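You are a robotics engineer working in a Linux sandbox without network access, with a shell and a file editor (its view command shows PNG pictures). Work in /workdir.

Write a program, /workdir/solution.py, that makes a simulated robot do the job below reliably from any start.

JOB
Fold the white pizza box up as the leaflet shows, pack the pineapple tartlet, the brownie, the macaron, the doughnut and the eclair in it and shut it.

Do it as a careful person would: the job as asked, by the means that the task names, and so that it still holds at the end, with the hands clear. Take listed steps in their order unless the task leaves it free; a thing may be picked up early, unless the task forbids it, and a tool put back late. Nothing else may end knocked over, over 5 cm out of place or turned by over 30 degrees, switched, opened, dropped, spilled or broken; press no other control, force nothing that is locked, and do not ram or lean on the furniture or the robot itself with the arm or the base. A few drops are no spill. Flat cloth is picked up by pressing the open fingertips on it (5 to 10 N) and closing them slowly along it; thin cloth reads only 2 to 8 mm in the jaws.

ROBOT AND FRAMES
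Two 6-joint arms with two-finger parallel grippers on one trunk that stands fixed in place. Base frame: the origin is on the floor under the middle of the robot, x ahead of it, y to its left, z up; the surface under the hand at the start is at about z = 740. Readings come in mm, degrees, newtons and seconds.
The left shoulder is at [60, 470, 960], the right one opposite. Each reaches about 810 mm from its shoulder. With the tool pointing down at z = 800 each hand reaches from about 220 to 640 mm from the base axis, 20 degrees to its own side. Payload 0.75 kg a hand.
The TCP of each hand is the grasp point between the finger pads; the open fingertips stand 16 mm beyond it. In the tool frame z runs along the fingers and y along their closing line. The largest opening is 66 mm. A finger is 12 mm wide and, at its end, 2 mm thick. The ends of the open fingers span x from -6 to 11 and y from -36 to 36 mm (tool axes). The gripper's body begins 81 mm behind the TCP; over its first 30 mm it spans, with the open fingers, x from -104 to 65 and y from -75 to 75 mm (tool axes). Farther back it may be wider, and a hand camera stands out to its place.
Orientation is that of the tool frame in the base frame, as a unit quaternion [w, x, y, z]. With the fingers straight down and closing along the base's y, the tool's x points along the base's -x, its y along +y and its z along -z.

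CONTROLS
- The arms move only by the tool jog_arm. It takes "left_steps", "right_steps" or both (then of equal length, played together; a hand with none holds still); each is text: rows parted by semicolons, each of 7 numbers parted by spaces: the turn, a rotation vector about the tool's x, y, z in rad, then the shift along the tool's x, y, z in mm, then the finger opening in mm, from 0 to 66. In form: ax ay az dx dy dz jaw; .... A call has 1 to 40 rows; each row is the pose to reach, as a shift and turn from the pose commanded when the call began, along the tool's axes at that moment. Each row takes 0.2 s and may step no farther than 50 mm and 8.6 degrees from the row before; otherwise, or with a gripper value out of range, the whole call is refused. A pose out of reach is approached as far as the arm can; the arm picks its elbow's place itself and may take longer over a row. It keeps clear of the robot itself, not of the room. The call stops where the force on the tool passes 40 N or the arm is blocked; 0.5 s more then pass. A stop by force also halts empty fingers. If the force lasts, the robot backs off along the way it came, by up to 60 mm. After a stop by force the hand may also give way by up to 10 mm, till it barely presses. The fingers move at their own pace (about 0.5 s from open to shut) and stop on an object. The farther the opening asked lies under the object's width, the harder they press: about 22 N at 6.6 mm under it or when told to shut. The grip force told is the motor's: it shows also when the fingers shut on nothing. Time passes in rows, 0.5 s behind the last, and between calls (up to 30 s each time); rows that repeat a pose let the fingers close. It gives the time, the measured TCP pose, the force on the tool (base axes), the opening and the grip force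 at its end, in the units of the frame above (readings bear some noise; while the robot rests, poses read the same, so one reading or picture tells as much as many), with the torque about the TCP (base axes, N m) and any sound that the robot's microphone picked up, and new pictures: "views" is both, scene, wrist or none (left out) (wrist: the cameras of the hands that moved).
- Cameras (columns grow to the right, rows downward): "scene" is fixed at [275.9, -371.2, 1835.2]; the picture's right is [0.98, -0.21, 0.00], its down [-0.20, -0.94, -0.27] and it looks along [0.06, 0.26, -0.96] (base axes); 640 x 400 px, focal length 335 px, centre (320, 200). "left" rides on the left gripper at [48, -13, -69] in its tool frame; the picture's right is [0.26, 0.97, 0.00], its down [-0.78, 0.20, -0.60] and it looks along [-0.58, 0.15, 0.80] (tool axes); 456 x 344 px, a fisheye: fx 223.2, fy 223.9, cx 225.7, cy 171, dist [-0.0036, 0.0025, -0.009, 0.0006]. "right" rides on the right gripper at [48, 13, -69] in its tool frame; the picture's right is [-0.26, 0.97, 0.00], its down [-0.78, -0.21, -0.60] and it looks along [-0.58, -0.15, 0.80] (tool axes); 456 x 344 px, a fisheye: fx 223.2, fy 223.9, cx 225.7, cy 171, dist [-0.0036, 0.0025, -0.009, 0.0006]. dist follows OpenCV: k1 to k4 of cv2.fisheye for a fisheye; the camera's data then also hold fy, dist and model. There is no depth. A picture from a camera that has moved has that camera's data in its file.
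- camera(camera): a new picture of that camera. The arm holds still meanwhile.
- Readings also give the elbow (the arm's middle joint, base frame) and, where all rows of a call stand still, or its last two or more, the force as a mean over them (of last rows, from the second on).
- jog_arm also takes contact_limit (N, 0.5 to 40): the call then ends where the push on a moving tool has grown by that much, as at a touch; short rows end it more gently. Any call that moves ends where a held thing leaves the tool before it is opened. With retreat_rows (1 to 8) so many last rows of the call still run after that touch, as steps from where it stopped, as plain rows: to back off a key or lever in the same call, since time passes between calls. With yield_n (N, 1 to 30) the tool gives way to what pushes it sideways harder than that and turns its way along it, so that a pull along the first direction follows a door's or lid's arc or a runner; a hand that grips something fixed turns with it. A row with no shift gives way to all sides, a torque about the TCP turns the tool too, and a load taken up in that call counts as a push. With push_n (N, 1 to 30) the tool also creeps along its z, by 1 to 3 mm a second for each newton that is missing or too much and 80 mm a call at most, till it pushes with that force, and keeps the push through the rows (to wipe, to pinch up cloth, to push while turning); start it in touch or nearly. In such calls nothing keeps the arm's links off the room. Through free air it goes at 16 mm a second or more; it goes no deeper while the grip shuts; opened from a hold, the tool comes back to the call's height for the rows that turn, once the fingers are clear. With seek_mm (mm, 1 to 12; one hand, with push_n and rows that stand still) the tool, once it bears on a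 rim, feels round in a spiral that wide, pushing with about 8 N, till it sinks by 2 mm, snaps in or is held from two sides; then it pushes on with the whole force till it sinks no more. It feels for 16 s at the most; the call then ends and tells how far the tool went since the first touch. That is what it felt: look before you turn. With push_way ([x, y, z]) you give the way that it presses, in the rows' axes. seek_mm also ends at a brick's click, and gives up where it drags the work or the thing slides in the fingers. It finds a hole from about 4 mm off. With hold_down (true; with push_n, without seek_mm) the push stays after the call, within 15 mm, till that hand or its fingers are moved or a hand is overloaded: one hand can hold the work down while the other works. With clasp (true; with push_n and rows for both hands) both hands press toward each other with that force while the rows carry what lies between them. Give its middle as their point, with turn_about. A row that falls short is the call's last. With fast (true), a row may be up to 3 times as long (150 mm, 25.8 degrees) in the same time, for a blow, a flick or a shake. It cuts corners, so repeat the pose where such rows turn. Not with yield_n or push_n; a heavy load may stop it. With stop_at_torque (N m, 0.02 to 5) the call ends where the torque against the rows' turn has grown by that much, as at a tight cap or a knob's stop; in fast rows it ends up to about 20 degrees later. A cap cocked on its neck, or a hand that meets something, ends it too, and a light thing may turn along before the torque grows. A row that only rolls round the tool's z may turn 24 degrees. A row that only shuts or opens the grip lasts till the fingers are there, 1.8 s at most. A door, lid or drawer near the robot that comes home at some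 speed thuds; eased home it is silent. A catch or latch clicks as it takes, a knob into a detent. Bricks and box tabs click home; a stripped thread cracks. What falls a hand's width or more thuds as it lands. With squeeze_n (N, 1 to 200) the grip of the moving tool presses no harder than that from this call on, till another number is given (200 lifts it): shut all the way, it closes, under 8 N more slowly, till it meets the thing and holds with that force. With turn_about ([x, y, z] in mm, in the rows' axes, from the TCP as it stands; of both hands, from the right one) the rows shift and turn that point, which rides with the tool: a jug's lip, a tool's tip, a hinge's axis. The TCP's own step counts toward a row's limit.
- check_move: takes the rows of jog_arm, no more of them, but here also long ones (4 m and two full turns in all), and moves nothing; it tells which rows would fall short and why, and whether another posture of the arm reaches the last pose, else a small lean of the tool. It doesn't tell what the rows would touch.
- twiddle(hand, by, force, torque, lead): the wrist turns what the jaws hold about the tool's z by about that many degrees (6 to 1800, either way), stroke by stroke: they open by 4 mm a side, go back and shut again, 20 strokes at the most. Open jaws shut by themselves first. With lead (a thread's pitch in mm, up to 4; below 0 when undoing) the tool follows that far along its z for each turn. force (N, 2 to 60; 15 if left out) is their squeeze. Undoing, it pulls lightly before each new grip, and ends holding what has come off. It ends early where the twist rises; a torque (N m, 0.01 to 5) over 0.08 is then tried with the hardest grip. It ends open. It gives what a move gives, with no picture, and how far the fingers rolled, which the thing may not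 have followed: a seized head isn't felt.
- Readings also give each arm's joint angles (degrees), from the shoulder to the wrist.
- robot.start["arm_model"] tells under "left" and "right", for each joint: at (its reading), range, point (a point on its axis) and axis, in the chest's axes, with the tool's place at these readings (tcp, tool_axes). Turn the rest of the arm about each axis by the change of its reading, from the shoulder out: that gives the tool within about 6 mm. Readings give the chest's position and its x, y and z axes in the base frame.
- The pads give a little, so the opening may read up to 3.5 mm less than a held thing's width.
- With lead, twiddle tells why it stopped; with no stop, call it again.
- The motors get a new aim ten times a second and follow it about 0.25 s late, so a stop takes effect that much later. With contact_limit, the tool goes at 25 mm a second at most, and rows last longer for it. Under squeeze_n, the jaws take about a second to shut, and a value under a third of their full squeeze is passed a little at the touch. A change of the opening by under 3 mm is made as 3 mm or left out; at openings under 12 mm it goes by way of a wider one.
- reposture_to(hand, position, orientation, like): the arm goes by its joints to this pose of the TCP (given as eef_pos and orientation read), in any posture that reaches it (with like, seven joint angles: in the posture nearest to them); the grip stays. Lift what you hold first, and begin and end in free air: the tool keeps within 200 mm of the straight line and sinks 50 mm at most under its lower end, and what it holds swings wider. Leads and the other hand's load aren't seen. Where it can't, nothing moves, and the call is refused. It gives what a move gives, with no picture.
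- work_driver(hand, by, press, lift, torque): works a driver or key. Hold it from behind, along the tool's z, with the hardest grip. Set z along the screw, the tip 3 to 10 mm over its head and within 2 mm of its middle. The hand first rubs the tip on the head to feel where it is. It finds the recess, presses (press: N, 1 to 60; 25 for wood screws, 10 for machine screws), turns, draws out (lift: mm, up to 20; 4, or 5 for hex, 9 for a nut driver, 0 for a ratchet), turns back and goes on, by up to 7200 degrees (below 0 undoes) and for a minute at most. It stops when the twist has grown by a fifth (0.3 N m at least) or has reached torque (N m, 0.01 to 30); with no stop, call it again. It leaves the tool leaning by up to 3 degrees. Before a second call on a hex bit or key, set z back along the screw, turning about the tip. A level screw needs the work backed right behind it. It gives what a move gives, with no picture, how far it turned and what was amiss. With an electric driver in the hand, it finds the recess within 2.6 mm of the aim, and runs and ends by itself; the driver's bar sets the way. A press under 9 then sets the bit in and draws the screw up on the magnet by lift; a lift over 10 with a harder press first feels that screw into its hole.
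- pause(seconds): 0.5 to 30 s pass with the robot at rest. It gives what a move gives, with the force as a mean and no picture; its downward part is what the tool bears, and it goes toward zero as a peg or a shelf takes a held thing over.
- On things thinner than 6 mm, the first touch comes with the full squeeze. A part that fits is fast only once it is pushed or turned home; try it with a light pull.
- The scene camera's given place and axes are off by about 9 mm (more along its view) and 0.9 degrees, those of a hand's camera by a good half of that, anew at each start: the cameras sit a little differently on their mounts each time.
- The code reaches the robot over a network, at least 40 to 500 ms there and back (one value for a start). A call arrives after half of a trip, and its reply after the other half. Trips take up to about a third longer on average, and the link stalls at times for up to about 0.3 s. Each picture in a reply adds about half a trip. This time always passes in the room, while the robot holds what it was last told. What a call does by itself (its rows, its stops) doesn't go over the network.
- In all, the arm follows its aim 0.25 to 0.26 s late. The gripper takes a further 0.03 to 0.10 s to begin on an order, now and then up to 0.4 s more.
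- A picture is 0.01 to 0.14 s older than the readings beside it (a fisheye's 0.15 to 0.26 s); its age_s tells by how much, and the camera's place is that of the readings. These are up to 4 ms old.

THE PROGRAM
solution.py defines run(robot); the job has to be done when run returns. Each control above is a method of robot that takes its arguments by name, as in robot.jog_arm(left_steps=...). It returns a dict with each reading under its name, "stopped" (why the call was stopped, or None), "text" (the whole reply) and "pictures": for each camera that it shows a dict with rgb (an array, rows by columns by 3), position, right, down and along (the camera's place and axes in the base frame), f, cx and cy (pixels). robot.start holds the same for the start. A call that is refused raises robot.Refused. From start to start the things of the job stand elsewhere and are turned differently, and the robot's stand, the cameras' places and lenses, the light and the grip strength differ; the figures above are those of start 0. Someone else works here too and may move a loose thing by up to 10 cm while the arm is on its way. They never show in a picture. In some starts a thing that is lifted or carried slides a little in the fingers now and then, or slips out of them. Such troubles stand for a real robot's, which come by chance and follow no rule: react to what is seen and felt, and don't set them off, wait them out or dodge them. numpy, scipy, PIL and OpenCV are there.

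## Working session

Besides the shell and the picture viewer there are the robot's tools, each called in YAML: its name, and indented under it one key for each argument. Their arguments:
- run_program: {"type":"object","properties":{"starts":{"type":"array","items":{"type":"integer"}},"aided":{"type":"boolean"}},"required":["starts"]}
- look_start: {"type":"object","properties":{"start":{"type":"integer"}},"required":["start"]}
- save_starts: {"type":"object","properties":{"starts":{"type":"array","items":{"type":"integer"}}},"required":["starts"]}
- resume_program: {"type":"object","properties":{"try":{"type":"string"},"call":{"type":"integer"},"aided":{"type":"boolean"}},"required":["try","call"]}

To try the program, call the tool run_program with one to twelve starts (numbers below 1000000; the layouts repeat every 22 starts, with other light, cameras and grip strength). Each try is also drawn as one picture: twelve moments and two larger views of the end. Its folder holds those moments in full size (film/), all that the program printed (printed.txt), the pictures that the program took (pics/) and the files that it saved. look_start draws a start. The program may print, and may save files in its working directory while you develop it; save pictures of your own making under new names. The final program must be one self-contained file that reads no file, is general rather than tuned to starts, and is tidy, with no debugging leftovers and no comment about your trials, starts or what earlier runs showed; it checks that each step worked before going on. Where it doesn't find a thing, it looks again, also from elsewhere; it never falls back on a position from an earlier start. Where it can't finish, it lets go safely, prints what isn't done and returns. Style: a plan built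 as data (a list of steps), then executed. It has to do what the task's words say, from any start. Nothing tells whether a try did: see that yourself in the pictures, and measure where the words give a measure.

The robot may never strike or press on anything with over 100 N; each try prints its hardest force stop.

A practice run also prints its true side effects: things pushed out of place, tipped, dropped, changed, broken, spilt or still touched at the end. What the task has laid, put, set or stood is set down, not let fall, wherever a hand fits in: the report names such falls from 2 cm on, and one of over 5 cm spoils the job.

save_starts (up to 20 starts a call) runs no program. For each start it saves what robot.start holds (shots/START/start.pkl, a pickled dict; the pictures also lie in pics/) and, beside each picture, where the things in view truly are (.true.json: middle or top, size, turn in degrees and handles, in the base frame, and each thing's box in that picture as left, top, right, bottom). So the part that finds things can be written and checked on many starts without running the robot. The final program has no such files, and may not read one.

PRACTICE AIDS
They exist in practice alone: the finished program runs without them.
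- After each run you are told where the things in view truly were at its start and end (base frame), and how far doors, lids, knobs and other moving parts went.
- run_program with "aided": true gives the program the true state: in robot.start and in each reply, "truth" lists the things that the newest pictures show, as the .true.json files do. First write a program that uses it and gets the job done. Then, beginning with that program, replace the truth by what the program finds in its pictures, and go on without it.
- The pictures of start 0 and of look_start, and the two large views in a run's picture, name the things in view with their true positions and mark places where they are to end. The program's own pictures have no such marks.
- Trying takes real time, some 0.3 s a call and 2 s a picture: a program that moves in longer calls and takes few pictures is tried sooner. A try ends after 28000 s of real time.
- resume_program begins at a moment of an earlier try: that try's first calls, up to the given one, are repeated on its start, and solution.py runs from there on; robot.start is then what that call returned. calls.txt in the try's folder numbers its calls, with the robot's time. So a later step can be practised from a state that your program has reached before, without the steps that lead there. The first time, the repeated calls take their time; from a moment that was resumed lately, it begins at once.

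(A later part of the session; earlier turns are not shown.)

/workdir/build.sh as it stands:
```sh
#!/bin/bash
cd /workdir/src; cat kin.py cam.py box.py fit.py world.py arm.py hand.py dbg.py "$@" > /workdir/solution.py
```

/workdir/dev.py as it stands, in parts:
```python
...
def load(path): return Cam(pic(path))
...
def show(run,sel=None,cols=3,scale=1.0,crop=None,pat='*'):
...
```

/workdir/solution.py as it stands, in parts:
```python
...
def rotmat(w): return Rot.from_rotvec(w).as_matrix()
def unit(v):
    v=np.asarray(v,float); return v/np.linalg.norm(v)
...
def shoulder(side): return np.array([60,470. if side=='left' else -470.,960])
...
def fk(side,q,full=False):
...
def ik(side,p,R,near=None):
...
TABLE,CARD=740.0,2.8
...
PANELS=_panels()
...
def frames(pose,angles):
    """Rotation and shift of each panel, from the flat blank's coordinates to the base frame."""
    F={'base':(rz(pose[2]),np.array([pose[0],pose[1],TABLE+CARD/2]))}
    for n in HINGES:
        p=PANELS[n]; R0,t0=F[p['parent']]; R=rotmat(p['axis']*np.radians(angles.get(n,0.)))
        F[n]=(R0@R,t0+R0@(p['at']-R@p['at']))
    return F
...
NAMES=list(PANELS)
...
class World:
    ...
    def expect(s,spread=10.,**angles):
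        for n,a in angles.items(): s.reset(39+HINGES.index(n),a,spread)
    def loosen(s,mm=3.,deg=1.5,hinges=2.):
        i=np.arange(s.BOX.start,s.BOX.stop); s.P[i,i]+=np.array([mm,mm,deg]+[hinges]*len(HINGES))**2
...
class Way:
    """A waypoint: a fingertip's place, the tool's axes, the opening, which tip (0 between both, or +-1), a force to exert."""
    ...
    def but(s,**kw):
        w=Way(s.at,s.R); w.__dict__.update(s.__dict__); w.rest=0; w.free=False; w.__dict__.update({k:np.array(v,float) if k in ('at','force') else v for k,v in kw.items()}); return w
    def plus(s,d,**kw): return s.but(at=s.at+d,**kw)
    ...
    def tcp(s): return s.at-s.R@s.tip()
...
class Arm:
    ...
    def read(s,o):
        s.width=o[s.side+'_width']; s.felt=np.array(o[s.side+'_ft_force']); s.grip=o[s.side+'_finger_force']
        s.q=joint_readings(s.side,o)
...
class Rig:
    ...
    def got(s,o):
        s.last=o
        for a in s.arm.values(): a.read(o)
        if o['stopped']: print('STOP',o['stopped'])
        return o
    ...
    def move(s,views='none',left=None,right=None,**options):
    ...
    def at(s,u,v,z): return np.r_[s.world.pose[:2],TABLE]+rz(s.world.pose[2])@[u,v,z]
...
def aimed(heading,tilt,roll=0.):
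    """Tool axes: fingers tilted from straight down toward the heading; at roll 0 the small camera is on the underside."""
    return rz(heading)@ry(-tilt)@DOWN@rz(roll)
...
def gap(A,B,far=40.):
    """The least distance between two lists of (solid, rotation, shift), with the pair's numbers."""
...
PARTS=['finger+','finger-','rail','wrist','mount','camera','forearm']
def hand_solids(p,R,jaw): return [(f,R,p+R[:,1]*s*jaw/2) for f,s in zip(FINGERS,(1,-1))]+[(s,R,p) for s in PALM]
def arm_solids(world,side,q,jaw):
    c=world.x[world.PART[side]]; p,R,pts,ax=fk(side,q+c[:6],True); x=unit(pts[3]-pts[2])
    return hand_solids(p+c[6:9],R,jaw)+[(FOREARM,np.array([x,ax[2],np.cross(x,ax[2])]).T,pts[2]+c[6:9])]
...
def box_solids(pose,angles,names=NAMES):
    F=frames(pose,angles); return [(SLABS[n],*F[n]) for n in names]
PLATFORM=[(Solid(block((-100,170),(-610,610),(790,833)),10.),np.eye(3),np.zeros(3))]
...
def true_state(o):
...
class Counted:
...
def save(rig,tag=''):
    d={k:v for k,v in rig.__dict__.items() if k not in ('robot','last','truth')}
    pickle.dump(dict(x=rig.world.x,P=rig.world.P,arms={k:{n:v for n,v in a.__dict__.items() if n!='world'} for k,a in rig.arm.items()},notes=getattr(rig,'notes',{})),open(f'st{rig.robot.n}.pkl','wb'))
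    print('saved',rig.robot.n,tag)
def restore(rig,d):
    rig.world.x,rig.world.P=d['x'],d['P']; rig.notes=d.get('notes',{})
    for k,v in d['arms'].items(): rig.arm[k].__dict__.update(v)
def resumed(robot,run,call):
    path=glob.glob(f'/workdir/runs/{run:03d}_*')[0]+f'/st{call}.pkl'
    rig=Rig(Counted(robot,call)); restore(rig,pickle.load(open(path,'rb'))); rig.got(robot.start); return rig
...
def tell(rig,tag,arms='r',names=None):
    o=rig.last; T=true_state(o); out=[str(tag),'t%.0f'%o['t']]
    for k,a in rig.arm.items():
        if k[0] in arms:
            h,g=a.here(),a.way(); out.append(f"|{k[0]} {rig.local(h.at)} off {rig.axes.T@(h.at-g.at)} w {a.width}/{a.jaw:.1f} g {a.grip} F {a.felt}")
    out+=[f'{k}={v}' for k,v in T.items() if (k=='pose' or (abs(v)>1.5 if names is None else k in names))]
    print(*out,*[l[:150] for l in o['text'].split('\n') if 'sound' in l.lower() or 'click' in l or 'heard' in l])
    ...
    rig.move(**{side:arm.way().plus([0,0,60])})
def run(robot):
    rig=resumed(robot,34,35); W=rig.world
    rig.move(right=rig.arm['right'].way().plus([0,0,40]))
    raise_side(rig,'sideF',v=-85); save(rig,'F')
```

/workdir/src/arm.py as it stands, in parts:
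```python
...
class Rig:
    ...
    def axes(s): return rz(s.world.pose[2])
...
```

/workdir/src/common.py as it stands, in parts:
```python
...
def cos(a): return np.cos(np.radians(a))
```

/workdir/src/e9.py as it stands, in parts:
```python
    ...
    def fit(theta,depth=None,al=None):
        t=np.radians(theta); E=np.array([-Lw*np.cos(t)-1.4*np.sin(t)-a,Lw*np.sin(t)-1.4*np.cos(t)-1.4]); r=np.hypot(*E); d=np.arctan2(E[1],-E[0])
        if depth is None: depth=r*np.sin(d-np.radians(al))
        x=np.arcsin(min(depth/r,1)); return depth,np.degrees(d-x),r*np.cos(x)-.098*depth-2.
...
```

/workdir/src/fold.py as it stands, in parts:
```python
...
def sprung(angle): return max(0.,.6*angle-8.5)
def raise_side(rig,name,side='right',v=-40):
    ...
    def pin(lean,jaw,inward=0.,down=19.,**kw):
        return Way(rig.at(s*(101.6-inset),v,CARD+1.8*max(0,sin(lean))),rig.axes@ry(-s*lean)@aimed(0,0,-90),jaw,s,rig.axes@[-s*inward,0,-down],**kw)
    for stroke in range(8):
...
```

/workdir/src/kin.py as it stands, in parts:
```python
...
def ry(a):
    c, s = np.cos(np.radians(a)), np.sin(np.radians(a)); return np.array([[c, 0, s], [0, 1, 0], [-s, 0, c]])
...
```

resume_program:
  try: "034_start10"
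  call: 35
  aided: true

```text
start 10: the program crashed; ended at 93 s after 2 calls; force stops 0; side effects: none; picture: runs/036_start10/film.png
truly, at the start (base frame, mm): white pizza box middle [426.0, -47.0, 741.0], turned 176.0 degrees; pineapple tartlet middle [353.0, 271.0, 756.0], turned -76.0 degrees; white pizza box inside top [426.0, -49.0, 743.0], turned 176.0 degrees; brownie middle [329.0, 370.0, 755.0], turned -64.0 degrees; macaron middle [433.0, 284.0, 756.0], turned -76.0 degrees; doughnut middle [508.0, 310.0, 754.0], turned -76.0 degrees; eclair middle [449.0, 397.0, 755.0], turned -68.0 degrees; white pizza box right side middle [299.0, -37.0, 741.0], turned to 0.0 degrees (shut 90.0, open 0.0); white pizza box right front ear middle [310.0, 95.0, 741.0], turned to -0.0 degrees (shut 90.0, open 0.0); white pizza box front wall middle [436.0, 85.0, 741.0], turned to -0.0 degrees (shut 90.0, open 0.0); white pizza box wall top middle [439.0, 113.0, 741.0], turned to -0.0 degrees (shut 90.0, open 0.0); white pizza box right back ear middle [289.0, -169.0, 741.0], turned to 0.0 degrees (shut 90.0, open 0.0); white pizza box inner wall middle [441.0, 142.0, 741.0], turned to 0.0 degrees (shut 90.0, open 0.0); baking tray middle [417.0, 338.0, 746.0], turned -76.0 degrees; white pizza box back wall middle [416.0, -179.0, 741.0], turned to -0.0 degrees (shut 90.0, open 0.0); white pizza box left side middle [553.0, -57.0, 741.0], turned to 0.0 degrees (shut 90.0, open 0.0)
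truly, at the end (base frame, mm): white pizza box middle [441.0, -97.0, 742.0], turned 178.0 degrees; pineapple tartlet middle [353.0, 271.0, 756.0], turned -76.0 degrees; white pizza box inside top [441.0, -99.0, 743.0], turned 178.0 degrees; brownie middle [329.0, 370.0, 755.0], turned -64.0 degrees; macaron middle [433.0, 284.0, 756.0], turned -76.0 degrees; doughnut middle [508.0, 310.0, 754.0], turned -76.0 degrees; eclair middle [449.0, 397.0, 755.0], turned -68.0 degrees; white pizza box left back ear middle [564.0, -233.0, 742.0], turned to 0.1 degrees (shut 90.0, open 0.0); white pizza box left side middle [569.0, -101.0, 742.0], turned to 0.4 degrees (shut 90.0, open 0.0); white pizza box back wall middle [437.0, -229.0, 742.0], turned to -0.0 degrees (shut 90.0, open 0.0); white pizza box right front ear middle [335.0, 39.0, 765.0], turned to -0.3 degrees (shut 90.0, open 0.0); white pizza box inner wall middle [448.0, 92.0, 742.0], turned to -0.0 degrees (shut 90.0, open 0.0); white pizza box left lid wing middle [550.0, -364.0, 742.0], turned to 0.2 degrees (shut 90.0, open 0.0); white pizza box wall top middle [447.0, 64.0, 742.0], turned to 0.3 degrees (shut 90.0, open 0.0); white pizza box front wall middle [446.0, 35.0, 742.0], turned to 0.3 degrees (shut 90.0, open 0.0); white pizza box left front ear middle [573.0, 31.0, 742.0], turned to 0.2 degrees (shut 90.0, open 0.0)
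truly, parts that move: white pizza box right side turns from 90 (shut) to 0 (open) degrees: 0 at the start, 0 to 67.9 on the way, 67.9 at the end; white pizza box right front ear turns from 90 (shut) to 0 (open) degrees: -0 at the start, -0.3 to -0 on the way, -0.3 at the end; white pizza box front wall turns from 90 (shut) to 0 (open) degrees: -0 at the start, -0 to 0.3 on the way, 0.3 at the end; white pizza box wall top turns from 90 (shut) to 0 (open) degrees: -0 at the start, -0 to 0.3 on the way, 0.3 at the end; white pizza box right back ear turns from 90 (shut) to 0 (open) degrees: 0 at the start, 0 to 0.1 on the way, 0.1 at the end; white pizza box inner wall turns from 90 (shut) to 0 (open) degrees: 0 at the start, 0 to 0 on the way, -0 at the end; white pizza box back wall turns from 90 (shut) to 0 (open) degrees: -0 at the start, -0 to -0 on the way, -0 at the end; white pizza box left side turns from 90 (shut) to 0 (open) degrees: 0 at the start, 0 to 0.4 on the way, 0.4 at the end
Traceback (most recent call last):
  File "solution.py", line 587, in run
    raise_side(rig,'sideF',v=-85); save(rig,'F')
    ~~~~~~~~~~^^^^^^^^^^^^^^^^^^^
  File "solution.py", line 567, in raise_side
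    rig.move(**{side:pin(-3,wide,down=0).plus([0,0,20],rest=2,free=stroke==0)},views='wrist'); glance(rig)
                                                                                               ~~~~~~^^^^^
  File "solution.py", line 553, in glance
    pickle.dump(dict(x=rig.world.x,P=rig.world.P,shots=shots,truth=true_state(o),skip=skip),open(f'see{rig.robot.n}.pkl','wb'))
    ~~~~~~~~~~~^^^^^^^^^^^^^^^^^^^^^^^^^^^^^^^^^^^^^^^^^^^^^^^^^^^^^^^^^^^^^^^^^^^^^^^^^^^^^^^^^^^^^^^^^^^^^^^^^^^^^^^^^^^^^^^^
_pickle.PicklingError: Can't pickle <class '<run_path>.Cam'>: import of module '<run_path>' failed
```

```bash
cd /workdir && python - <<'EOF'
s=open('src/common.py').read()
s=s.replace("pickle.dump(dict(x=rig.world.x,P=rig.world.P,shots=shots,truth=true_state(o),skip=skip)","pickle.dump(dict(x=rig.world.x,P=rig.world.P,shots=[(k,dict(o['pictures'][k]),q) for k,c,q in shots],truth=true_state(o),skip=skip)")
s+='''def against(rig,name,angles,spot,R,jaw=0.,finger=0,face=-1,off=0.,push=0.,**kw):
    """The way that lays a fingertip on a spot of a panel's face (-1 the outer one), when the hinges stand at these angles."""
    A,t=frames(rig.world.pose,{**rig.world.angles,**angles})[name]; w=Way(A@[*spot,0]+t,R,jaw,finger,**kw)
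    P=np.vstack([f.points@R.T+p for (f,_,p),k in zip(hand_solids(w.tcp(),R,jaw),(1,-1)) if finger!=-k]); P=(P-t)@A
    poly=PANELS[name]['poly']; inside=np.ones(len(P),bool)
    for a,b in zip(poly,np.roll(poly,-1,0)):
        m=unit([a[1]-b[1],b[0]-a[0],0]); inside&=(P-a)@m*np.sign(m@(a-poly.mean(0)))<1
    w.at+=A[:,2]*face*(CARD/2+off-(face*P[inside,2]).min()); w.force=w.force-A[:,2]*face*push
    return w
def tilted(side,p,wish=(0,0),spin=0.,most=578.):
    """Tool axes for a fingertip at p: the fingers point along wish (their level part) as far as the arm's reach allows."""
    d=np.array(wish,float); out=unit((p-shoulder(side))[:2])
    for _ in range(90):
        z=np.r_[d,-np.sqrt(max(1-d@d,.01))]
        if np.linalg.norm(p-z*215.4-shoulder(side))<most: break
        d=d+.01*out
    return rotmat(np.cross([0,0,-1.],z)/np.sinc(np.arccos(-z[2])/np.pi))@aimed(spin,0)
'''
open('src/common.py','w').write(s)
s=open('src/fold.py').read()
s+='''def holding(rig,side,u,v,spin,wish=(0,0)):
    p=rig.at(u,v,CARD+1); return Way(p,tilted(side,p,wish,spin),0)
def hold(rig,side,spot,N=16):
    rig.move(**{side:[spot.plus([0,0,90],free=True),spot.plus([0,0,8]),spot.but(speed=40),spot.but(force=(0,0,-N))]})
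def let_go(rig,side,up=90):
    w=rig.arm[side].way().but(force=(0,0,0)); rig.move(**{side:[w,w.plus([0,0,up])]})
def ear_ways(rig,name,side,top=150):
    s=1 if name[-1]=='F' else -1; e=1 if name[0]=='f' else -1; wall='side'+name[-1]; W=rig.world; start=W.angles[name]; lean=W.angles[wall]
    spot=(s*(101.6+31),e*(103.3+38)); spin=-40 if side=='left' else 40
    def way(a,flex=1.,**kw):
        angles={name:a,wall:lean+flex*10*cos(a)*min(1,(a-start)/40+.3)}; A,t=frames(W.pose,{**W.angles,**angles})[name]
        return against(rig,name,angles,spot,tilted(side,A@[*spot,0]+t,A[:2,2]*.12,spin),**kw)
    rest=sprung(top)+3
    return ([way(start,0,off=12).plus([0,0,50],free=True),way(start,0,off=12,speed=80)],[way(a,push=1.5,speed=60) for a in np.linspace(start,top,13)],
            [way(a,0,off=o) for a,o in zip(np.linspace(top,rest,5)[1:],(0,2,5,10))]+[way(rest,0,off=10).plus([0,0,50])])
def fold_ear(rig,name,side,top=150):
    W=rig.world; come,push,leave=ear_ways(rig,name,side,top)
    rig.move(**{side:come[0].but(free=True,rest=2)},views='wrist'); W.loosen(4,1,0); glance(rig)
    come,push,leave=ear_ways(rig,name,side,top)
    rig.move(**{side:come+push[:6]}); tell(rig,name,'lr')
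    rig.move(**{side:push[6:]}); tell(rig,'top','lr')
    leave[-1].rest=2; rig.move(**{side:leave},views='wrist'); W.loosen(3,1,0); W.expect(12,**{name:sprung(top)}); glance(rig); tell(rig,'left','')
'''
open('src/fold.py','w').write(s)
open('src/e15.py','w').write('''def run(robot):
    rig=resumed(robot,34,35); W=rig.world
    rig.move(right=rig.arm['right'].way().plus([0,0,40]))
    raise_side(rig,'sideF',v=-85); save(rig,'F')
    hold(rig,'right',holding(rig,'right',0,-45,60,(.2,.3)))
    for n in ('fearF','fearN'): fold_ear(rig,n,'left'); save(rig,n)
    let_go(rig,'right'); rig.move(right=Way([330,-330,860],aimed(40,0),0,free=True))
    hold(rig,'left',holding(rig,'left',0,45,-60,(.2,-.3)))
    for n in ('bearF','bearN'): fold_ear(rig,n,'right'); save(rig,n)
''')
open('dry.py','w').write('''"""Runs solution.py on ideal arms without pictures and prints the least gaps."""
import sys,pickle,numpy as np,os,traceback
os.makedirs('/tmp/dry',exist_ok=True); os.chdir('/tmp/dry')
g={'__name__':'dry'}; exec(compile(open('/workdir/solution.py').read(),'solution.py','exec'),g)
globals().update({k:v for k,v in g.items() if not k.startswith('__')})
LIMIT=float(sys.argv[1]) if len(sys.argv)>1 else 12
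class Dry:
    class Refused(Exception): pass
    def __init__(s): s.start=pickle.load(open('/workdir/shots/10/start.pkl','rb')); s.t=0; s.rig=None; s.calls=0; s.pics=0
    def reply(s):
        o=dict(s.start,t=s.t,stopped=None,text='',pictures={})
        for k,a in s.rig.arm.items():
            o[k+'_joint angles']=list(np.insert(a.goal,2,0)); o[k+'_eef_pos']=list(fk(k,a.goal)[0]); o[k+'_width']=max(a.jaw,0)
        return o
    def jog_arm(s,views='none',**kw):
        s.calls+=1; n=max(len(kw[k].split(';')) for k in kw if k.endswith('_steps')); s.t+=n*.2+.8; s.pics+=views!='none'; return s.reply()
    def __getattr__(s,k): return lambda **kw:s.reply()
robot=Dry(); _init=Rig.__init__
def init(s,r): _init(s,r); robot.rig=s
Rig.__init__=init
_resumed=g['resumed']
def resumed2(r,run,call):
    import glob
    rig=Rig(Counted(r,call)); restore(rig,pickle.load(open(glob.glob(f'/workdir/runs/{run:03d}_*')[0]+f'/st{call}.pkl','rb'))); rig.got(r.reply()); return rig
g['resumed']=resumed2
for n in ('tell','save','cheat'): g[n]=lambda *a,**k:None
def glance(rig,*a,**k):
    W=rig.world; i=np.arange(W.BOX.start,W.BOX.stop); W.P[i,:]=0; W.P[:,i]=0; W.P[i,i]=1; return dict(share=1.)
g['glance']=glance
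_rows=Arm.rows; log={}
def rows(s,steps): log[s.side]=steps; return _rows(s,steps)
Arm.rows=rows
_jog=Dry.jog_arm
def jog(s,**kw):
    rig=s.rig; W=rig.world; worst={}; n=max(len(v) for v in log.values())
    box=box_solids(W.pose,{**W.angles,**getattr(rig,'assumed',{})})
    for i in list(range(0,n,2))+[n-1]:
        S={k:arm_solids(W,k,*((log[k][i][0],log[k][i][2]) if k in log else (a.goal,a.jaw))) for k,a in rig.arm.items()}
        def note(key,d,what):
            if d<LIMIT and (key not in worst or d<worst[key][0]): worst[key]=(round(float(d)),what,f'{i}/{n}')
        for k in log:
            aim=arm_solids(W,k,log[k][i][1],log[k][i][2])
            d,a,b=gap(aim,PLATFORM,30); note(k+' platform-18',d-18 if a is not None else 99,a is not None and PARTS[a])
            note(k+' table',min((x.points@R.T+t)[:,2].min() for x,R,t in S[k][2:])-TABLE,'')
            d,a,b=gap(S[k][2:],box,LIMIT); note(k+' body',d,a is not None and PARTS[a+2]+'/'+NAMES[b])
            if len(sys.argv)>2:
                for j,nm in enumerate(NAMES):
                    d,a,b=gap(S[k][:2],box[j:j+1],4)
                    if a is not None: note(k+' '+nm,d,PARTS[a])
            q=ik(k,*fk(k,log[k][i][1]),log[k][i][1]); note(k+' q3aim-16',q[2]-16 if q is not None else -99,''); note(k+' q5aim',min(q[4]-5,126-q[4]+8) if q is not None else -99,'')
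        d,a,b=gap(S['left'],S['right'],LIMIT+15); note('hands-15',d-15,a is not None and PARTS[a]+'/'+PARTS[b])
    f=[x for x in traceback.extract_stack() if x.filename=='solution.py' and x.name not in ('move','call')]
    if worst: print(s.calls,f[-1].name,f[-1].lineno,*[f'| {k} {v[0]} {v[1]} {v[2]}' for k,v in worst.items()])
    log.clear(); return _jog(s,**kw)
Dry.jog_arm=jog
g['run'](robot); print('time',round(robot.t),'calls',robot.calls,'pics',robot.pics)
''')
EOF
./build.sh common.py fold.py e15.py; time python dry.py
```

```text
Traceback (most recent call last):
  File "/workdir/dry.py", line 56, in <module>
    g['run'](robot); print('time',round(robot.t),'calls',robot.calls,'pics',robot.pics)
    ~~~~~~~~^^^^^^^
  File "solution.py", line 626, in run
    raise_side(rig,'sideF',v=-85); save(rig,'F')
    ~~~~~~~~~~^^^^^^^^^^^^^^^^^^^
  File "solution.py", line 589, in raise_side
    rig.move(**{side:[pin(-3,wide,down=0).plus([0,0,5]),pin(-3,wide,down=0,speed=25),pin(-3,wide)]})
    ~~~~~~~~^^^^^^^^^^^^^^^^^^^^^^^^^^^^^^^^^^^^^^^^^^^^^^^^^^^^^^^^^^^^^^^^^^^^^^^^^^^^^^^^^^^^^^^^
  File "solution.py", line 415, in move
    n=max(s.arm[k].count(*now[k],nxt[k]) for k in paths); rest=max(w.rest for w in nxt.values())
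  File "solution.py", line 415, in <genexpr>
    n=max(s.arm[k].count(*now[k],nxt[k]) for k in paths); rest=max(w.rest for w in nxt.values())
          ~~~~~~~~~~~~~~^^^^^^^^^^^^^^^^
  File "solution.py", line 386, in count
    poses=[fk(s.side,q) for q in [qa]+[x[0] for x in s.leg(a,qa,b,n)]]
                                                     ~~~~~^^^^^^^^^^
  File "solution.py", line 378, in leg
    w=blend(a,b,k/n); q=qa+(qb-qa)*k/n if b.free else s.joints(w,q)
                                                      ~~~~~~~~^^^^^
  File "solution.py", line 372, in joints
    if q is None or q[2]<27 or q[4]<12 or np.any(q<LIM[:,0]+2) or np.any(q>LIM[:,1]-2): raise Trouble(f'{s.side} hand cannot reach {np.round(w.at)} {q}')
                                                                                        ^^^^^^^^^^^^^^^^^^^^^^^^^^^^^^^^^^^^^^^^^^^^^^^^^^^^^^^^^^^^^^^^^
dry.Trouble: right hand cannot reach [ 540. -187.  743.] [ 27.9  68.   33.4   4.2  82.1 -58.8]

real	0m0.844s
user	0m0.874s
sys	0m0.083s
```

```bash
cd /workdir && sed -i "s/rig.axes@ry(-s\*lean)@aimed(0,0,-90),jaw,s/rig.axes@ry(-s*lean)@rx(max(s,0)*8)@aimed(0,0,-90),jaw,s/" src/fold.py && ./build.sh common.py fold.py e15.py; time python dry.py
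```

```text
23 raise_side 594 | right q5aim 12  2/6 | right body 4 rail/back 5/6 | right table 7  5/6
24 raise_side 597 | right table 8  0/14 | right body 5 rail/base 0/14Traceback (most recent call last):
  File "/workdir/dry.py", line 56, in <module>
    g['run'](robot); print('time',round(robot.t),'calls',robot.calls,'pics',robot.pics)
    ~~~~~~~~^^^^^^^
  File "solution.py", line 628, in run
    for n in ('fearF','fearN'): fold_ear(rig,n,'left'); save(rig,n)
                                ~~~~~~~~^^^^^^^^^^^^^^
  File "solution.py", line 618, in fold_ear
    rig.move(**{side:come[0].but(free=True,rest=2)},views='wrist'); W.loosen(4,1,0); glance(rig)
    ~~~~~~~~^^^^^^^^^^^^^^^^^^^^^^^^^^^^^^^^^^^^^^^^^^^^^^^^^^^^^^
  File "solution.py", line 415, in move
    n=max(s.arm[k].count(*now[k],nxt[k]) for k in paths); rest=max(w.rest for w in nxt.values())
  File "solution.py", line 415, in <genexpr>
    n=max(s.arm[k].count(*now[k],nxt[k]) for k in paths); rest=max(w.rest for w in nxt.values())
          ~~~~~~~~~~~~~~^^^^^^^^^^^^^^^^
  File "solution.py", line 386, in count
    poses=[fk(s.side,q) for q in [qa]+[x[0] for x in s.leg(a,qa,b,n)]]
                                                     ~~~~~^^^^^^^^^^
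  File "solution.py", line 376, in leg
    out=[]; q=qa; qb=s.joints(b) if b.free else None
                     ~~~~~~~~^^^
  File "solution.py", line 372, in joints
    if q is None or q[2]<27 or q[4]<12 or np.any(q<LIM[:,0]+2) or np.any(q>LIM[:,1]-2): raise Trouble(f'{s.side} hand cannot reach {np.round(w.at)} {q}')
                                                                                        ^^^^^^^^^^^^^^^^^^^^^^^^^^^^^^^^^^^^^^^^^^^^^^^^^^^^^^^^^^^^^^^^^
dry.Trouble: left hand cannot reach [611.  37. 802.] None

real	0m0.896s
user	0m1.065s
sys	0m0.036s
```

```bash
cd /workdir && ./build.sh common.py fold.py e14.py
```

```text
(no output)
```

resume_program:
  try: "034_start10"
  call: 35
  aided: true

```text
start 10: the program ran to its end; ended at 153 s after 27 calls; force stops 0; side effects: none; picture: runs/037_start10/film.png
truly, at the start (base frame, mm): white pizza box middle [426.0, -47.0, 741.0], turned 176.0 degrees; pineapple tartlet middle [353.0, 271.0, 756.0], turned -76.0 degrees; white pizza box inside top [426.0, -49.0, 743.0], turned 176.0 degrees; brownie middle [329.0, 370.0, 755.0], turned -64.0 degrees; macaron middle [433.0, 284.0, 756.0], turned -76.0 degrees; doughnut middle [508.0, 310.0, 754.0], turned -76.0 degrees; eclair middle [449.0, 397.0, 755.0], turned -68.0 degrees; white pizza box right side middle [299.0, -37.0, 741.0], turned to 0.0 degrees (shut 90.0, open 0.0); white pizza box right front ear middle [310.0, 95.0, 741.0], turned to -0.0 degrees (shut 90.0, open 0.0); white pizza box front wall middle [436.0, 85.0, 741.0], turned to -0.0 degrees (shut 90.0, open 0.0); white pizza box wall top middle [439.0, 113.0, 741.0], turned to -0.0 degrees (shut 90.0, open 0.0); white pizza box right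 back ear middle [289.0, -169.0, 741.0], turned to 0.0 degrees (shut 90.0, open 0.0); white pizza box inner wall middle [441.0, 142.0, 741.0], turned to 0.0 degrees (shut 90.0, open 0.0); baking tray middle [417.0, 338.0, 746.0], turned -76.0 degrees; white pizza box back wall middle [416.0, -179.0, 741.0], turned to -0.0 degrees (shut 90.0, open 0.0); white pizza box left side middle [553.0, -57.0, 741.0], turned to 0.0 degrees (shut 90.0, open 0.0)
truly, at the end (base frame, mm): white pizza box middle [397.0, -105.0, 741.0], turned -178.0 degrees; pineapple tartlet middle [353.0, 271.0, 756.0], turned -76.0 degrees; white pizza box inside top [398.0, -106.0, 743.0], turned -178.0 degrees; brownie middle [329.0, 370.0, 755.0], turned -64.0 degrees; macaron middle [433.0, 284.0, 756.0], turned -76.0 degrees; doughnut middle [508.0, 310.0, 754.0], turned -76.0 degrees; eclair middle [449.0, 397.0, 755.0], turned -68.0 degrees; white pizza box left back ear middle [514.0, -232.0, 765.0], turned to -0.7 degrees (shut 90.0, open 0.0); white pizza box left side middle [509.0, -101.0, 765.0], turned to 67.1 degrees (shut 90.0, open 0.0); white pizza box back wall middle [402.0, -237.0, 741.0], turned to -0.0 degrees (shut 90.0, open 0.0); white pizza box inner wall middle [391.0, 85.0, 742.0], turned to -0.0 degrees (shut 90.0, open 0.0); white pizza box wall top middle [392.0, 57.0, 742.0], turned to 0.3 degrees (shut 90.0, open 0.0); white pizza box front wall middle [393.0, 28.0, 742.0], turned to 0.1 degrees (shut 90.0, open 0.0); white pizza box right front ear middle [282.0, 24.0, 765.0], turned to -0.3 degrees (shut 90.0, open 0.0); white pizza box left lid wing middle [523.0, -363.0, 742.0], turned to 0.2 degrees (shut 90.0, open 0.0); white pizza box left front ear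 middle [504.0, 32.0, 765.0], turned to 0.1 degrees (shut 90.0, open 0.0)
truly, parts that move: white pizza box right side turns from 90 (shut) to 0 (open) degrees: 0 at the start, 0 to 67.9 on the way, 67.9 at the end; white pizza box right front ear turns from 90 (shut) to 0 (open) degrees: -0 at the start, -0.3 to -0 on the way, -0.3 at the end; white pizza box front wall turns from 90 (shut) to 0 (open) degrees: -0 at the start, -0 to 0.3 on the way, 0.1 at the end; white pizza box wall top turns from 90 (shut) to 0 (open) degrees: -0 at the start, -0 to 0.3 on the way, 0.3 at the end; white pizza box right back ear turns from 90 (shut) to 0 (open) degrees: 0 at the start, 0 to 0.1 on the way, 0.1 at the end; white pizza box inner wall turns from 90 (shut) to 0 (open) degrees: 0 at the start, 0 to 0 on the way, -0 at the end; white pizza box back wall turns from 90 (shut) to 0 (open) degrees: -0 at the start, -0 to 0.6 on the way, -0 at the end; white pizza box left side turns from 90 (shut) to 0 (open) degrees: 0 at the start, 0 to 131.8 on the way, 67.1 at the end
 pose=[439.0, -98.0, 741.0, -2.0, 0]
6.0 t100 |r [ 87.  -85.3   3.2] off [-4.6 -0.3  0.2] w 52.5/55.3 g 9.5 F [19.8  4.7 11.4] pose=[428.0, -96.0, 741.0, -1.0, 0] sideF=9.0
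21.0 t102 |r [ 84.1 -84.8   3.5] off [-7.5  0.2  0.1] w 51.8/51.5 g 9.9 F [15.5  4.4 13. ] pose=[425.0, -96.0, 741.0, -1.0, 0] sideF=24.7
open 8 t106 |r [ 91.9 -86.1   8.1] off [ 0.3 -1.1  1.2] w 64.0/66.0 g 0.0 F [-18.1  -8.5   2.2] pose=[425.0, -95.0, 741.0, -1.0, 0] sideF=5.7
seen [430.3 -98.2  -1. ] sideN=69~6(?) (61, 0.81) [425.0, -95.0, 741.0, -1.0, 0]
pinch t112 |r [ 92.5 -87.8   3.6] off [ 0.9 -2.8  0.8] w 58.4/60.0 g 9.5 F [17.7  5.1  8.6] pose=[425.0, -96.0, 741.0, -1.0, 0] sideF=5.8
26.0 t115 |r [ 86.7 -85.    4.1] off [-4.9  0.   0.5] w 53.2/57.4 g 6.4 F [6.8 0.  8.9] pose=[414.0, -94.0, 741.0, 0.0, 0] sideF=37.0
50.0 t117 |r [ 85.  -83.4   4.9] off [-6.6  1.6  0.7] w 47.2/52.2 g 9.9 F [ 2.6 -0.4 26.5] pose=[407.0, -94.0, 741.0, 0.0, 0] sideF=55.1
open 28 t121 |r [ 91.2 -85.6   7.9] off [-0.4 -0.6  0.9] w 65.5/66.0 g 0.1 F [-16.8  -7.9   3.2] pose=[413.0, -98.0, 741.0, 0.0, 0] sideF=23.4
seen [ 417.2 -100.3   -0.7] sideN=69~6(?) (56, 0.82) [413.0, -98.0, 741.0, 0.0, 0]
pinch t128 |r [102.9 -86.2   5.6] off [ 6.3 -1.2  2.8] w 38.5/50.6 g 16.2 F [12.6  3.  10. ] pose=[409.0, -99.0, 741.0, 0.0, 0] sideF=27.0
26.0 t130 |r [ 92.6 -84.3   8. ] off [-4.   0.7  4.5] w 36.8/37.5 g 17.8 F [10.   2.6 16.7] pose=[398.0, -99.0, 741.0, 1.0, 0] sideF=56.0
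50.0 t132 |r [ 90.8 -83.1   9. ] off [-5.8  1.9  4.8] w 36.8/35.8 g 17.9 F [-3.9 -4.5 32.3] pose=[398.0, -99.0, 741.0, 1.0, 0] sideF=79.6
open 40 t135 |r [ 95.5 -86.    6.1] off [-1.1 -1.  -0.8] w 59.5/58.3 g 0.0 F [-15.   -7.7   3.9] pose=[405.0, -101.0, 741.0, 1.0, 0] sideF=38.4
seen [ 409.9 -103.3    0.5] sideN=69~6(?) sideF=42~1(38.4) (52, 0.79) [405.0, -101.0, 741.0, 1.0, 0]
pinch t142 |r [ 87.9 -86.6   3.5] off [-8.7 -1.6  0.6] w 11.2/4.0 g 5.7 F [13.4  5.1  9.8] pose=[390.0, -103.0, 741.0, 2.0, 0] sideF=75.6
26.0 t145 |r [ 90.5 -85.5   3.5] off [-6.1 -0.5 -0.1] w 2.4/10.2 g 20.2 F [ 8.7  3.4 13.7] pose=[393.0, -102.0, 742.0, 2.0, 0] sideF=108.6
50.0 t147 |r [ 90.7 -84.4   4.1] off [-5.9  0.6 -0.1] w 2.1/1.4 g 19.3 F [ 0.9 -1.7 28.9] pose=[393.0, -102.0, 742.0, 2.0, 0] sideF=131.8
open 70 t150 |r [ 95.3 -84.9   6.8] off [-1.3  0.1 -0.2] w 36.8/36.9 g 0.1 F [-15.4  -6.3   2.6] pose=[397.0, -105.0, 741.0, 2.0, 0] sideF=67.1
seen [ 403.1 -107.     1.9] sideN=69~6(?) sideF=70~1(67.1) (39, 0.81) [397.0, -105.0, 741.0, 2.0, 0]
saved 62 F
```

```bash
cd /workdir
cat > src/e15.py <<'EOF'
def run(robot):
    rig=resumed(robot,37,62); W=rig.world; W.expect(3,sideN=69)
    rig.move(right=rig.arm['right'].way().plus([0,0,70]))
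    hold(rig,'right',holding(rig,'right',0,-45,60,(.2,.3)))
    for n in ('fearF','fearN'): fold_ear(rig,n,'left'); save(rig,n)
    let_go(rig,'right'); rig.move(right=Way([330,-330,860],aimed(40,0),0,free=True))
    hold(rig,'left',holding(rig,'left',0,45,-60,(.2,-.3)))
    for n in ('bearF','bearN'): fold_ear(rig,n,'right'); save(rig,n)
EOF
./build.sh common.py fold.py e15.py; python dry.py
```

```text
Traceback (most recent call last):
  File "/workdir/dry.py", line 56, in <module>
    g['run'](robot); print('time',round(robot.t),'calls',robot.calls,'pics',robot.pics)
    ~~~~~~~~^^^^^^^
  File "solution.py", line 627, in run
    for n in ('fearF','fearN'): fold_ear(rig,n,'left'); save(rig,n)
                                ~~~~~~~~^^^^^^^^^^^^^^
  File "solution.py", line 618, in fold_ear
    rig.move(**{side:come[0].but(free=True,rest=2)},views='wrist'); W.loosen(4,1,0); glance(rig)
    ~~~~~~~~^^^^^^^^^^^^^^^^^^^^^^^^^^^^^^^^^^^^^^^^^^^^^^^^^^^^^^
  File "solution.py", line 415, in move
    n=max(s.arm[k].count(*now[k],nxt[k]) for k in paths); rest=max(w.rest for w in nxt.values())
  File "solution.py", line 415, in <genexpr>
    n=max(s.arm[k].count(*now[k],nxt[k]) for k in paths); rest=max(w.rest for w in nxt.values())
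          ~~~~~~~~~~~~~~^^^^^^^^^^^^^^^^
  File "solution.py", line 386, in count
    poses=[fk(s.side,q) for q in [qa]+[x[0] for x in s.leg(a,qa,b,n)]]
                                                     ~~~~~^^^^^^^^^^
  File "solution.py", line 376, in leg
    out=[]; q=qa; qb=s.joints(b) if b.free else None
                     ~~~~~~~~^^^
  File "solution.py", line 372, in joints
    if q is None or q[2]<27 or q[4]<12 or np.any(q<LIM[:,0]+2) or np.any(q>LIM[:,1]-2): raise Trouble(f'{s.side} hand cannot reach {np.round(w.at)} {q}')
                                                                                        ^^^^^^^^^^^^^^^^^^^^^^^^^^^^^^^^^^^^^^^^^^^^^^^^^^^^^^^^^^^^^^^^^
dry.Trouble: left hand cannot reach [550.  39. 806.] None
```

```bash
cd /workdir && python - <<'EOF'
s=open('src/fold.py').read()
a=s.index("    spot=(s*(101.6+31)"); b=s.index("    rest=sprung(top)+3")
s=s[:a]+'''    spot=(s*(101.6+31),e*(103.3+38)); tilt,out={'fearF':(38,0),'fearN':(20,8),'bearF':(20,8),'bearN':(12,8)}[name]
    R=rig.axes@ry(s*out)@aimed(-e*90,tilt,e*90)
    def way(a,flex=1.,**kw): return against(rig,name,{name:a,wall:lean+flex*10*cos(a)*min(1,(a-start)/40+.3)},spot,R,**kw)
'''+s[b:]
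open('src/fold.py','w').write(s)
EOF
python - <<'EOF'
from dev import *
for e in (1,-1): print(aimed(-e*90,20,e*90)[:,0])
EOF
./build.sh common.py fold.py e15.py; python dry.py
```

```text
[ 1.  0. -0.]
[ 1. -0. -0.]Traceback (most recent call last):
  File "/workdir/dry.py", line 56, in <module>
    g['run'](robot); print('time',round(robot.t),'calls',robot.calls,'pics',robot.pics)
    ~~~~~~~~^^^^^^^
  File "solution.py", line 626, in run
    for n in ('fearF','fearN'): fold_ear(rig,n,'left'); save(rig,n)
                                ~~~~~~~~^^^^^^^^^^^^^^
  File "solution.py", line 619, in fold_ear
    rig.move(**{side:come+push[:6]}); tell(rig,name,'lr')
    ~~~~~~~~^^^^^^^^^^^^^^^^^^^^^^^^
  File "solution.py", line 415, in move
    n=max(s.arm[k].count(*now[k],nxt[k]) for k in paths); rest=max(w.rest for w in nxt.values())
  File "solution.py", line 415, in <genexpr>
    n=max(s.arm[k].count(*now[k],nxt[k]) for k in paths); rest=max(w.rest for w in nxt.values())
          ~~~~~~~~~~~~~~^^^^^^^^^^^^^^^^
  File "solution.py", line 386, in count
    poses=[fk(s.side,q) for q in [qa]+[x[0] for x in s.leg(a,qa,b,n)]]
                                                     ~~~~~^^^^^^^^^^
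  File "solution.py", line 378, in leg
    w=blend(a,b,k/n); q=qa+(qb-qa)*k/n if b.free else s.joints(w,q)
                                                      ~~~~~~~~^^^^^
  File "solution.py", line 372, in joints
    if q is None or q[2]<27 or q[4]<12 or np.any(q<LIM[:,0]+2) or np.any(q>LIM[:,1]-2): raise Trouble(f'{s.side} hand cannot reach {np.round(w.at)} {q}')
                                                                                        ^^^^^^^^^^^^^^^^^^^^^^^^^^^^^^^^^^^^^^^^^^^^^^^^^^^^^^^^^^^^^^^^^
dry.Trouble: left hand cannot reach [508.  40. 771.] [  34.1   52.2   68.9   45.3   45.9 -173.3]
```

```bash
cd /workdir && sed -i "s/aimed(-e\*90,tilt,e\*90)/aimed(-e*90,tilt,-e*90)/" src/fold.py && ./build.sh common.py fold.py e15.py; python dry.py
```

```text
6 fold_ear 617 | left platform-18 5 camera 10/12
7 fold_ear 619 | left platform-18 -6 camera 4/13
12 hold 604 | left body -2 camera/fearN 14/23
18 fold_ear 619 | right platform-18 3 camera 4/12 | right q5aim 8  4/12
time 63 calls 21 pics 8
```

```bash
cd /workdir && sed -i "s/'fearN':(20,8),'bearF':(20,8),'bearN':(12,8)/'fearN':(20,0),'bearF':(20,8),'bearN':(15,0)/" src/fold.py && cat > src/e15.py <<'EOF'
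def run(robot):
    rig=resumed(robot,37,62); W=rig.world; W.expect(3,sideN=69)
    rig.move(right=[rig.arm['right'].way().plus([0,0,70]),Way([430,-300,860],aimed(90,15,90),0,free=True)])
    hold(rig,'left',holding(rig,'left',0,45,-60,(.2,-.3)))
    for n in ('bearF','bearN'): fold_ear(rig,n,'right'); save(rig,n)
    let_go(rig,'left'); rig.move(left=Way([430,130,860],aimed(-90,20,-90),0,free=True))
    hold(rig,'right',holding(rig,'right',0,-30,60,(.1,.15)))
    for n in ('fearF','fearN'): fold_ear(rig,n,'left'); save(rig,n)
EOF
./build.sh common.py fold.py e15.py; python dry.py
```

```text
7 fold_ear 619 | right platform-18 12 camera 4/13
17 fold_ear 617 | left platform-18 11 camera 10/12
18 fold_ear 619 | left platform-18 2 camera 4/13
19 fold_ear 620 | hands-15 5 rail/rail 6/7
20 fold_ear 621 | hands-15 8 rail/rail 0/9
time 65 calls 21 pics 8
```

resume_program:
  try: "037_start10"
  call: 62
  aided: true

```text
start 10: the program ran to its end; ended at 216 s after 21 calls; force stops 0; side effects: sweets box is still touched; picture: runs/038_start10/film.png
truly, at the start (base frame, mm): white pizza box middle [426.0, -47.0, 741.0], turned 176.0 degrees; pineapple tartlet middle [353.0, 271.0, 756.0], turned -76.0 degrees; white pizza box inside top [426.0, -49.0, 743.0], turned 176.0 degrees; brownie middle [329.0, 370.0, 755.0], turned -64.0 degrees; macaron middle [433.0, 284.0, 756.0], turned -76.0 degrees; doughnut middle [508.0, 310.0, 754.0], turned -76.0 degrees; eclair middle [449.0, 397.0, 755.0], turned -68.0 degrees; white pizza box right side middle [299.0, -37.0, 741.0], turned to 0.0 degrees (shut 90.0, open 0.0); white pizza box right front ear middle [310.0, 95.0, 741.0], turned to -0.0 degrees (shut 90.0, open 0.0); white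 pizza box front wall middle [436.0, 85.0, 741.0], turned to -0.0 degrees (shut 90.0, open 0.0); white pizza box wall top middle [439.0, 113.0, 741.0], turned to -0.0 degrees (shut 90.0, open 0.0); white pizza box right back ear middle [289.0, -169.0, 741.0], turned to 0.0 degrees (shut 90.0, open 0.0); white pizza box inner wall middle [441.0, 142.0, 741.0], turned to 0.0 degrees (shut 90.0, open 0.0); baking tray middle [417.0, 338.0, 746.0], turned -76.0 degrees; white pizza box back wall middle [416.0, -179.0, 741.0], turned to -0.0 degrees (shut 90.0, open 0.0); white pizza box left side middle [553.0, -57.0, 741.0], turned to 0.0 degrees (shut 90.0, open 0.0)
truly, at the end (base frame, mm): white pizza box middle [398.0, -105.0, 741.0], turned -178.0 degrees; pineapple tartlet middle [353.0, 271.0, 756.0], turned -76.0 degrees; white pizza box inside top [398.0, -106.0, 743.0], turned -178.0 degrees; brownie middle [329.0, 370.0, 755.0], turned -64.0 degrees; macaron middle [433.0, 284.0, 756.0], turned -76.0 degrees; doughnut middle [508.0, 310.0, 754.0], turned -76.0 degrees; eclair middle [449.0, 397.0, 755.0], turned -68.0 degrees; white pizza box right front ear middle [304.0, 3.0, 778.0], turned to 75.0 degrees (shut 90.0, open 0.0); white pizza box back wall middle [402.0, -237.0, 741.0], turned to 0.1 degrees (shut 90.0, open 0.0); white pizza box right side middle [284.0, -108.0, 764.0], turned to 59.4 degrees (shut 90.0, open 0.0); white pizza box left side middle [513.0, -101.0, 763.0], turned to 57.6 degrees (shut 90.0, open 0.0); white pizza box right back ear middle [311.0, -219.0, 777.0], turned to 73.2 degrees (shut 90.0, open 0.0); white pizza box left back ear middle [493.0, -212.0, 778.0], turned to 74.8 degrees (shut 90.0, open 0.0); white pizza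 box front wall middle [394.0, 28.0, 742.0], turned to 0.1 degrees (shut 90.0, open 0.0); white pizza box wall top middle [393.0, 57.0, 742.0], turned to 0.3 degrees (shut 90.0, open 0.0); white pizza box inner wall middle [392.0, 85.0, 742.0], turned to -0.0 degrees (shut 90.0, open 0.0)
truly, parts that move: white pizza box right side turns from 90 (shut) to 0 (open) degrees: 0 at the start, 0 to 87.6 on the way, 59.4 at the end; white pizza box right front ear turns from 90 (shut) to 0 (open) degrees: -0 at the start, -0.3 to 149.4 on the way, 75 at the end; white pizza box front wall turns from 90 (shut) to 0 (open) degrees: -0 at the start, -0 to 0.3 on the way, 0.1 at the end; white pizza box wall top turns from 90 (shut) to 0 (open) degrees: -0 at the start, -0 to 0.3 on the way, 0.3 at the end; white pizza box right back ear turns from 90 (shut) to 0 (open) degrees: 0 at the start, 0 to 144.9 on the way, 73.2 at the end; white pizza box inner wall turns from 90 (shut) to 0 (open) degrees: 0 at the start, 0 to 0 on the way, -0 at the end; white pizza box back wall turns from 90 (shut) to 0 (open) degrees: -0 at the start, -0 to 0.6 on the way, 0.1 at the end; white pizza box left side turns from 90 (shut) to 0 (open) degrees: 0 at the start, 0 to 131.8 on the way, 57.6 at the end
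[-2.9 -0.1  0.5] w 0.0/0.0 g 26.1 F [-2.   2.1 20.4] |r [ -78.9 -131.1   36.2] off [-0.3 -0.8 -0.7] w 0.0/0.0 g 25.4 F [-9.3 -6.9  3.1] pose=[397.0, -104.0, 741.0, 2.0, 0] bearN=56.1 sideN=85.9 sideF=60.1
top t181 |l [-4.2 44.8  4.3] off [-2.9 -0.1  0.5] w 0.0/0.0 g 25.3 F [-1.1  1.5 19.5] |r [-91.1 -74.2  38. ] off [ 0.4 -0.7 -1.5] w 0.0/0.0 g 25.6 F [ 2.4 -0.1  4.7] pose=[397.0, -104.0, 741.0, 2.0, 0] bearN=144.9 sideN=60.8 sideF=60.1
seen [ 404.3 -107.3    1.9] sideN=75~1(60.7) bearN=82~12(73.3) sideF=70~0(60.1) bearF=68~4(?) (101, 0.45) [397.0, -104.0, 741.0, 2.0, 0]
left t184 pose=[397.0, -104.0, 741.0, 2.0, 0] bearN=73.3 sideN=60.7 sideF=60.1
saved 72 bearN
seen [ 406.8 -105.4    1.4] sideN=75~1(60.7) bearN=82~12(73.2) sideF=70~0(60.1) bearF=66~4(74.8) (59, 0.64) [398.0, -105.0, 741.0, 2.0, 0]
fearF t200 |l [ 80.3 126.   43.6] off [0.4 0.4 3.9] w 0.0/0.0 g 25.5 F [ 1.4  1.  -6.3] |r [ -3.7 -33.5   3.4] off [-1.5 -1.4 -0.4] w 0.0/0.0 g 25.5 F [-2.4 -3.9 24.5] pose=[398.0, -105.0, 741.0, 2.0, 0] fearF=57.9 sideF=77.1 bearF=74.8 sideN=60.7 bearN=73.2
top t202 |l [94.5 73.3 41.1] off [-1.4  0.2  1.1] w 0.0/0.0 g 25.9 F [-17.4  12.5   3.2] |r [ -3.6 -33.5   3.5] off [-1.5 -1.4 -0.4] w 0.0/0.0 g 26.1 F [-2.1 -2.  24. ] pose=[398.0, -105.0, 741.0, 2.0, 0] fearF=148.8 sideF=57.6 sideN=60.7 bearN=73.2 bearF=74.8
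seen [ 406.4 -105.6    1.9] sideN=75~1(60.7) bearN=82~12(73.2) sideF=69~0(57.6) bearF=60~3(74.8) (77, 0.62) [398.0, -105.0, 741.0, 2.0, 0]
left t205 pose=[398.0, -105.0, 741.0, 2.0, 0] fearF=74.7 sideN=60.7 sideF=57.6 bearN=73.2 bearF=74.8
saved 79 fearF
seen [ 403.7 -108.7    1.9] sideN=75~0(60.7) bearN=58~2(73.2) sideF=69~0(57.6) bearF=61~3(74.8) (111, 0.6) [398.0, -105.0, 741.0, 2.0, 0]
fearN t212 |l [-79.3 128.9  37.2] off [-0.9 -0.4  0. ] w 0.0/0.0 g 25.8 F [-8.4 10.1  2.1] |r [ -0.6 -30.    3.4] off [-1.4 -1.3 -0.4] w 0.0/0.0 g 25.9 F [-2.3 -3.2 24.2] pose=[398.0, -105.0, 741.0, 2.0, 0] fearN=57.3 sideN=87.6 bearN=73.2 sideF=57.6 bearF=74.8
top t214 |l [-93.3  74.3  37.6] off [-1.4  0.9 -1.9] w 0.0/0.0 g 25.4 F [-5.7 11.9  1.9] |r [ -0.6 -30.    3.4] off [-1.4 -1.3 -0.4] w 0.0/0.0 g 25.5 F [-2.5 -4.4 24. ] pose=[398.0, -105.0, 741.0, 2.0, 0] fearN=149.4 sideN=59.4 sideF=57.6 bearN=73.2 bearF=74.8
seen [ 403.4 -107.4    1.7] sideN=75~0(59.4) bearN=56~1(73.2) sideF=69~0(57.6) bearF=61~3(74.8) (88, 0.6) [398.0, -105.0, 741.0, 2.0, 0]
left t216 pose=[398.0, -105.0, 741.0, 2.0, 0] fearN=75.0 sideN=59.4 sideF=57.6 bearN=73.2 bearF=74.8
saved 83 fearN
```

```bash
cd /workdir && python - <<'EOF'
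from dev import *
show(38,cols=4,scale=.9)
EOF
head -5 runs/038_start10/printed.txt | cut -c1-330
```

```text
seen [ 403.2 -107.4    1.5] sideF=70~0(67.1) (71, 0.78) [397.0, -104.0, 741.0, 2.0, 0]
bearF t168 |l [-3.2 45.2  4.3] off [-2.9 -0.2  0.5] w 0.0/0.0 g 25.5 F [-2.9  5.  18.9] |r [  80.9 -127.4   39.2] off [-0.2  1.   0. ] w 0.0/0.0 g 25.1 F [17.4  3.3 -5.5] pose=[397.0, -104.0, 741.0, 2.0, 0] bearF=58.8 sideN=67.2 sideF=80.1
top t170 |l [-3.2 45.2  4.3] off [-2.9 -0.2  0.5] w 0.0/0.0 g 26.2 F [-3.3  3.9 19.4] |r [ 94.6 -75.4  40.2] off [-0.5 -1.9 -0.1] w 0.0/0.0 g 25.6 F [-15.8  -8.3   2.3] pose=[397.0, -104.0, 741.0, 2.0, 0] bearF=147.9 sideF=60.9 sideN=67.2
seen [ 406.4 -106.4    0.7] sideF=70~0(60.1) bearF=82~12(74.9) (73, 0.66) [397.0, -104.0, 741.0, 2.0, 0]
left t173 pose=[397.0, -104.0, 741.0, 2.0, 0] bearF=74.9 sideN=67.2 sideF=60.1
```

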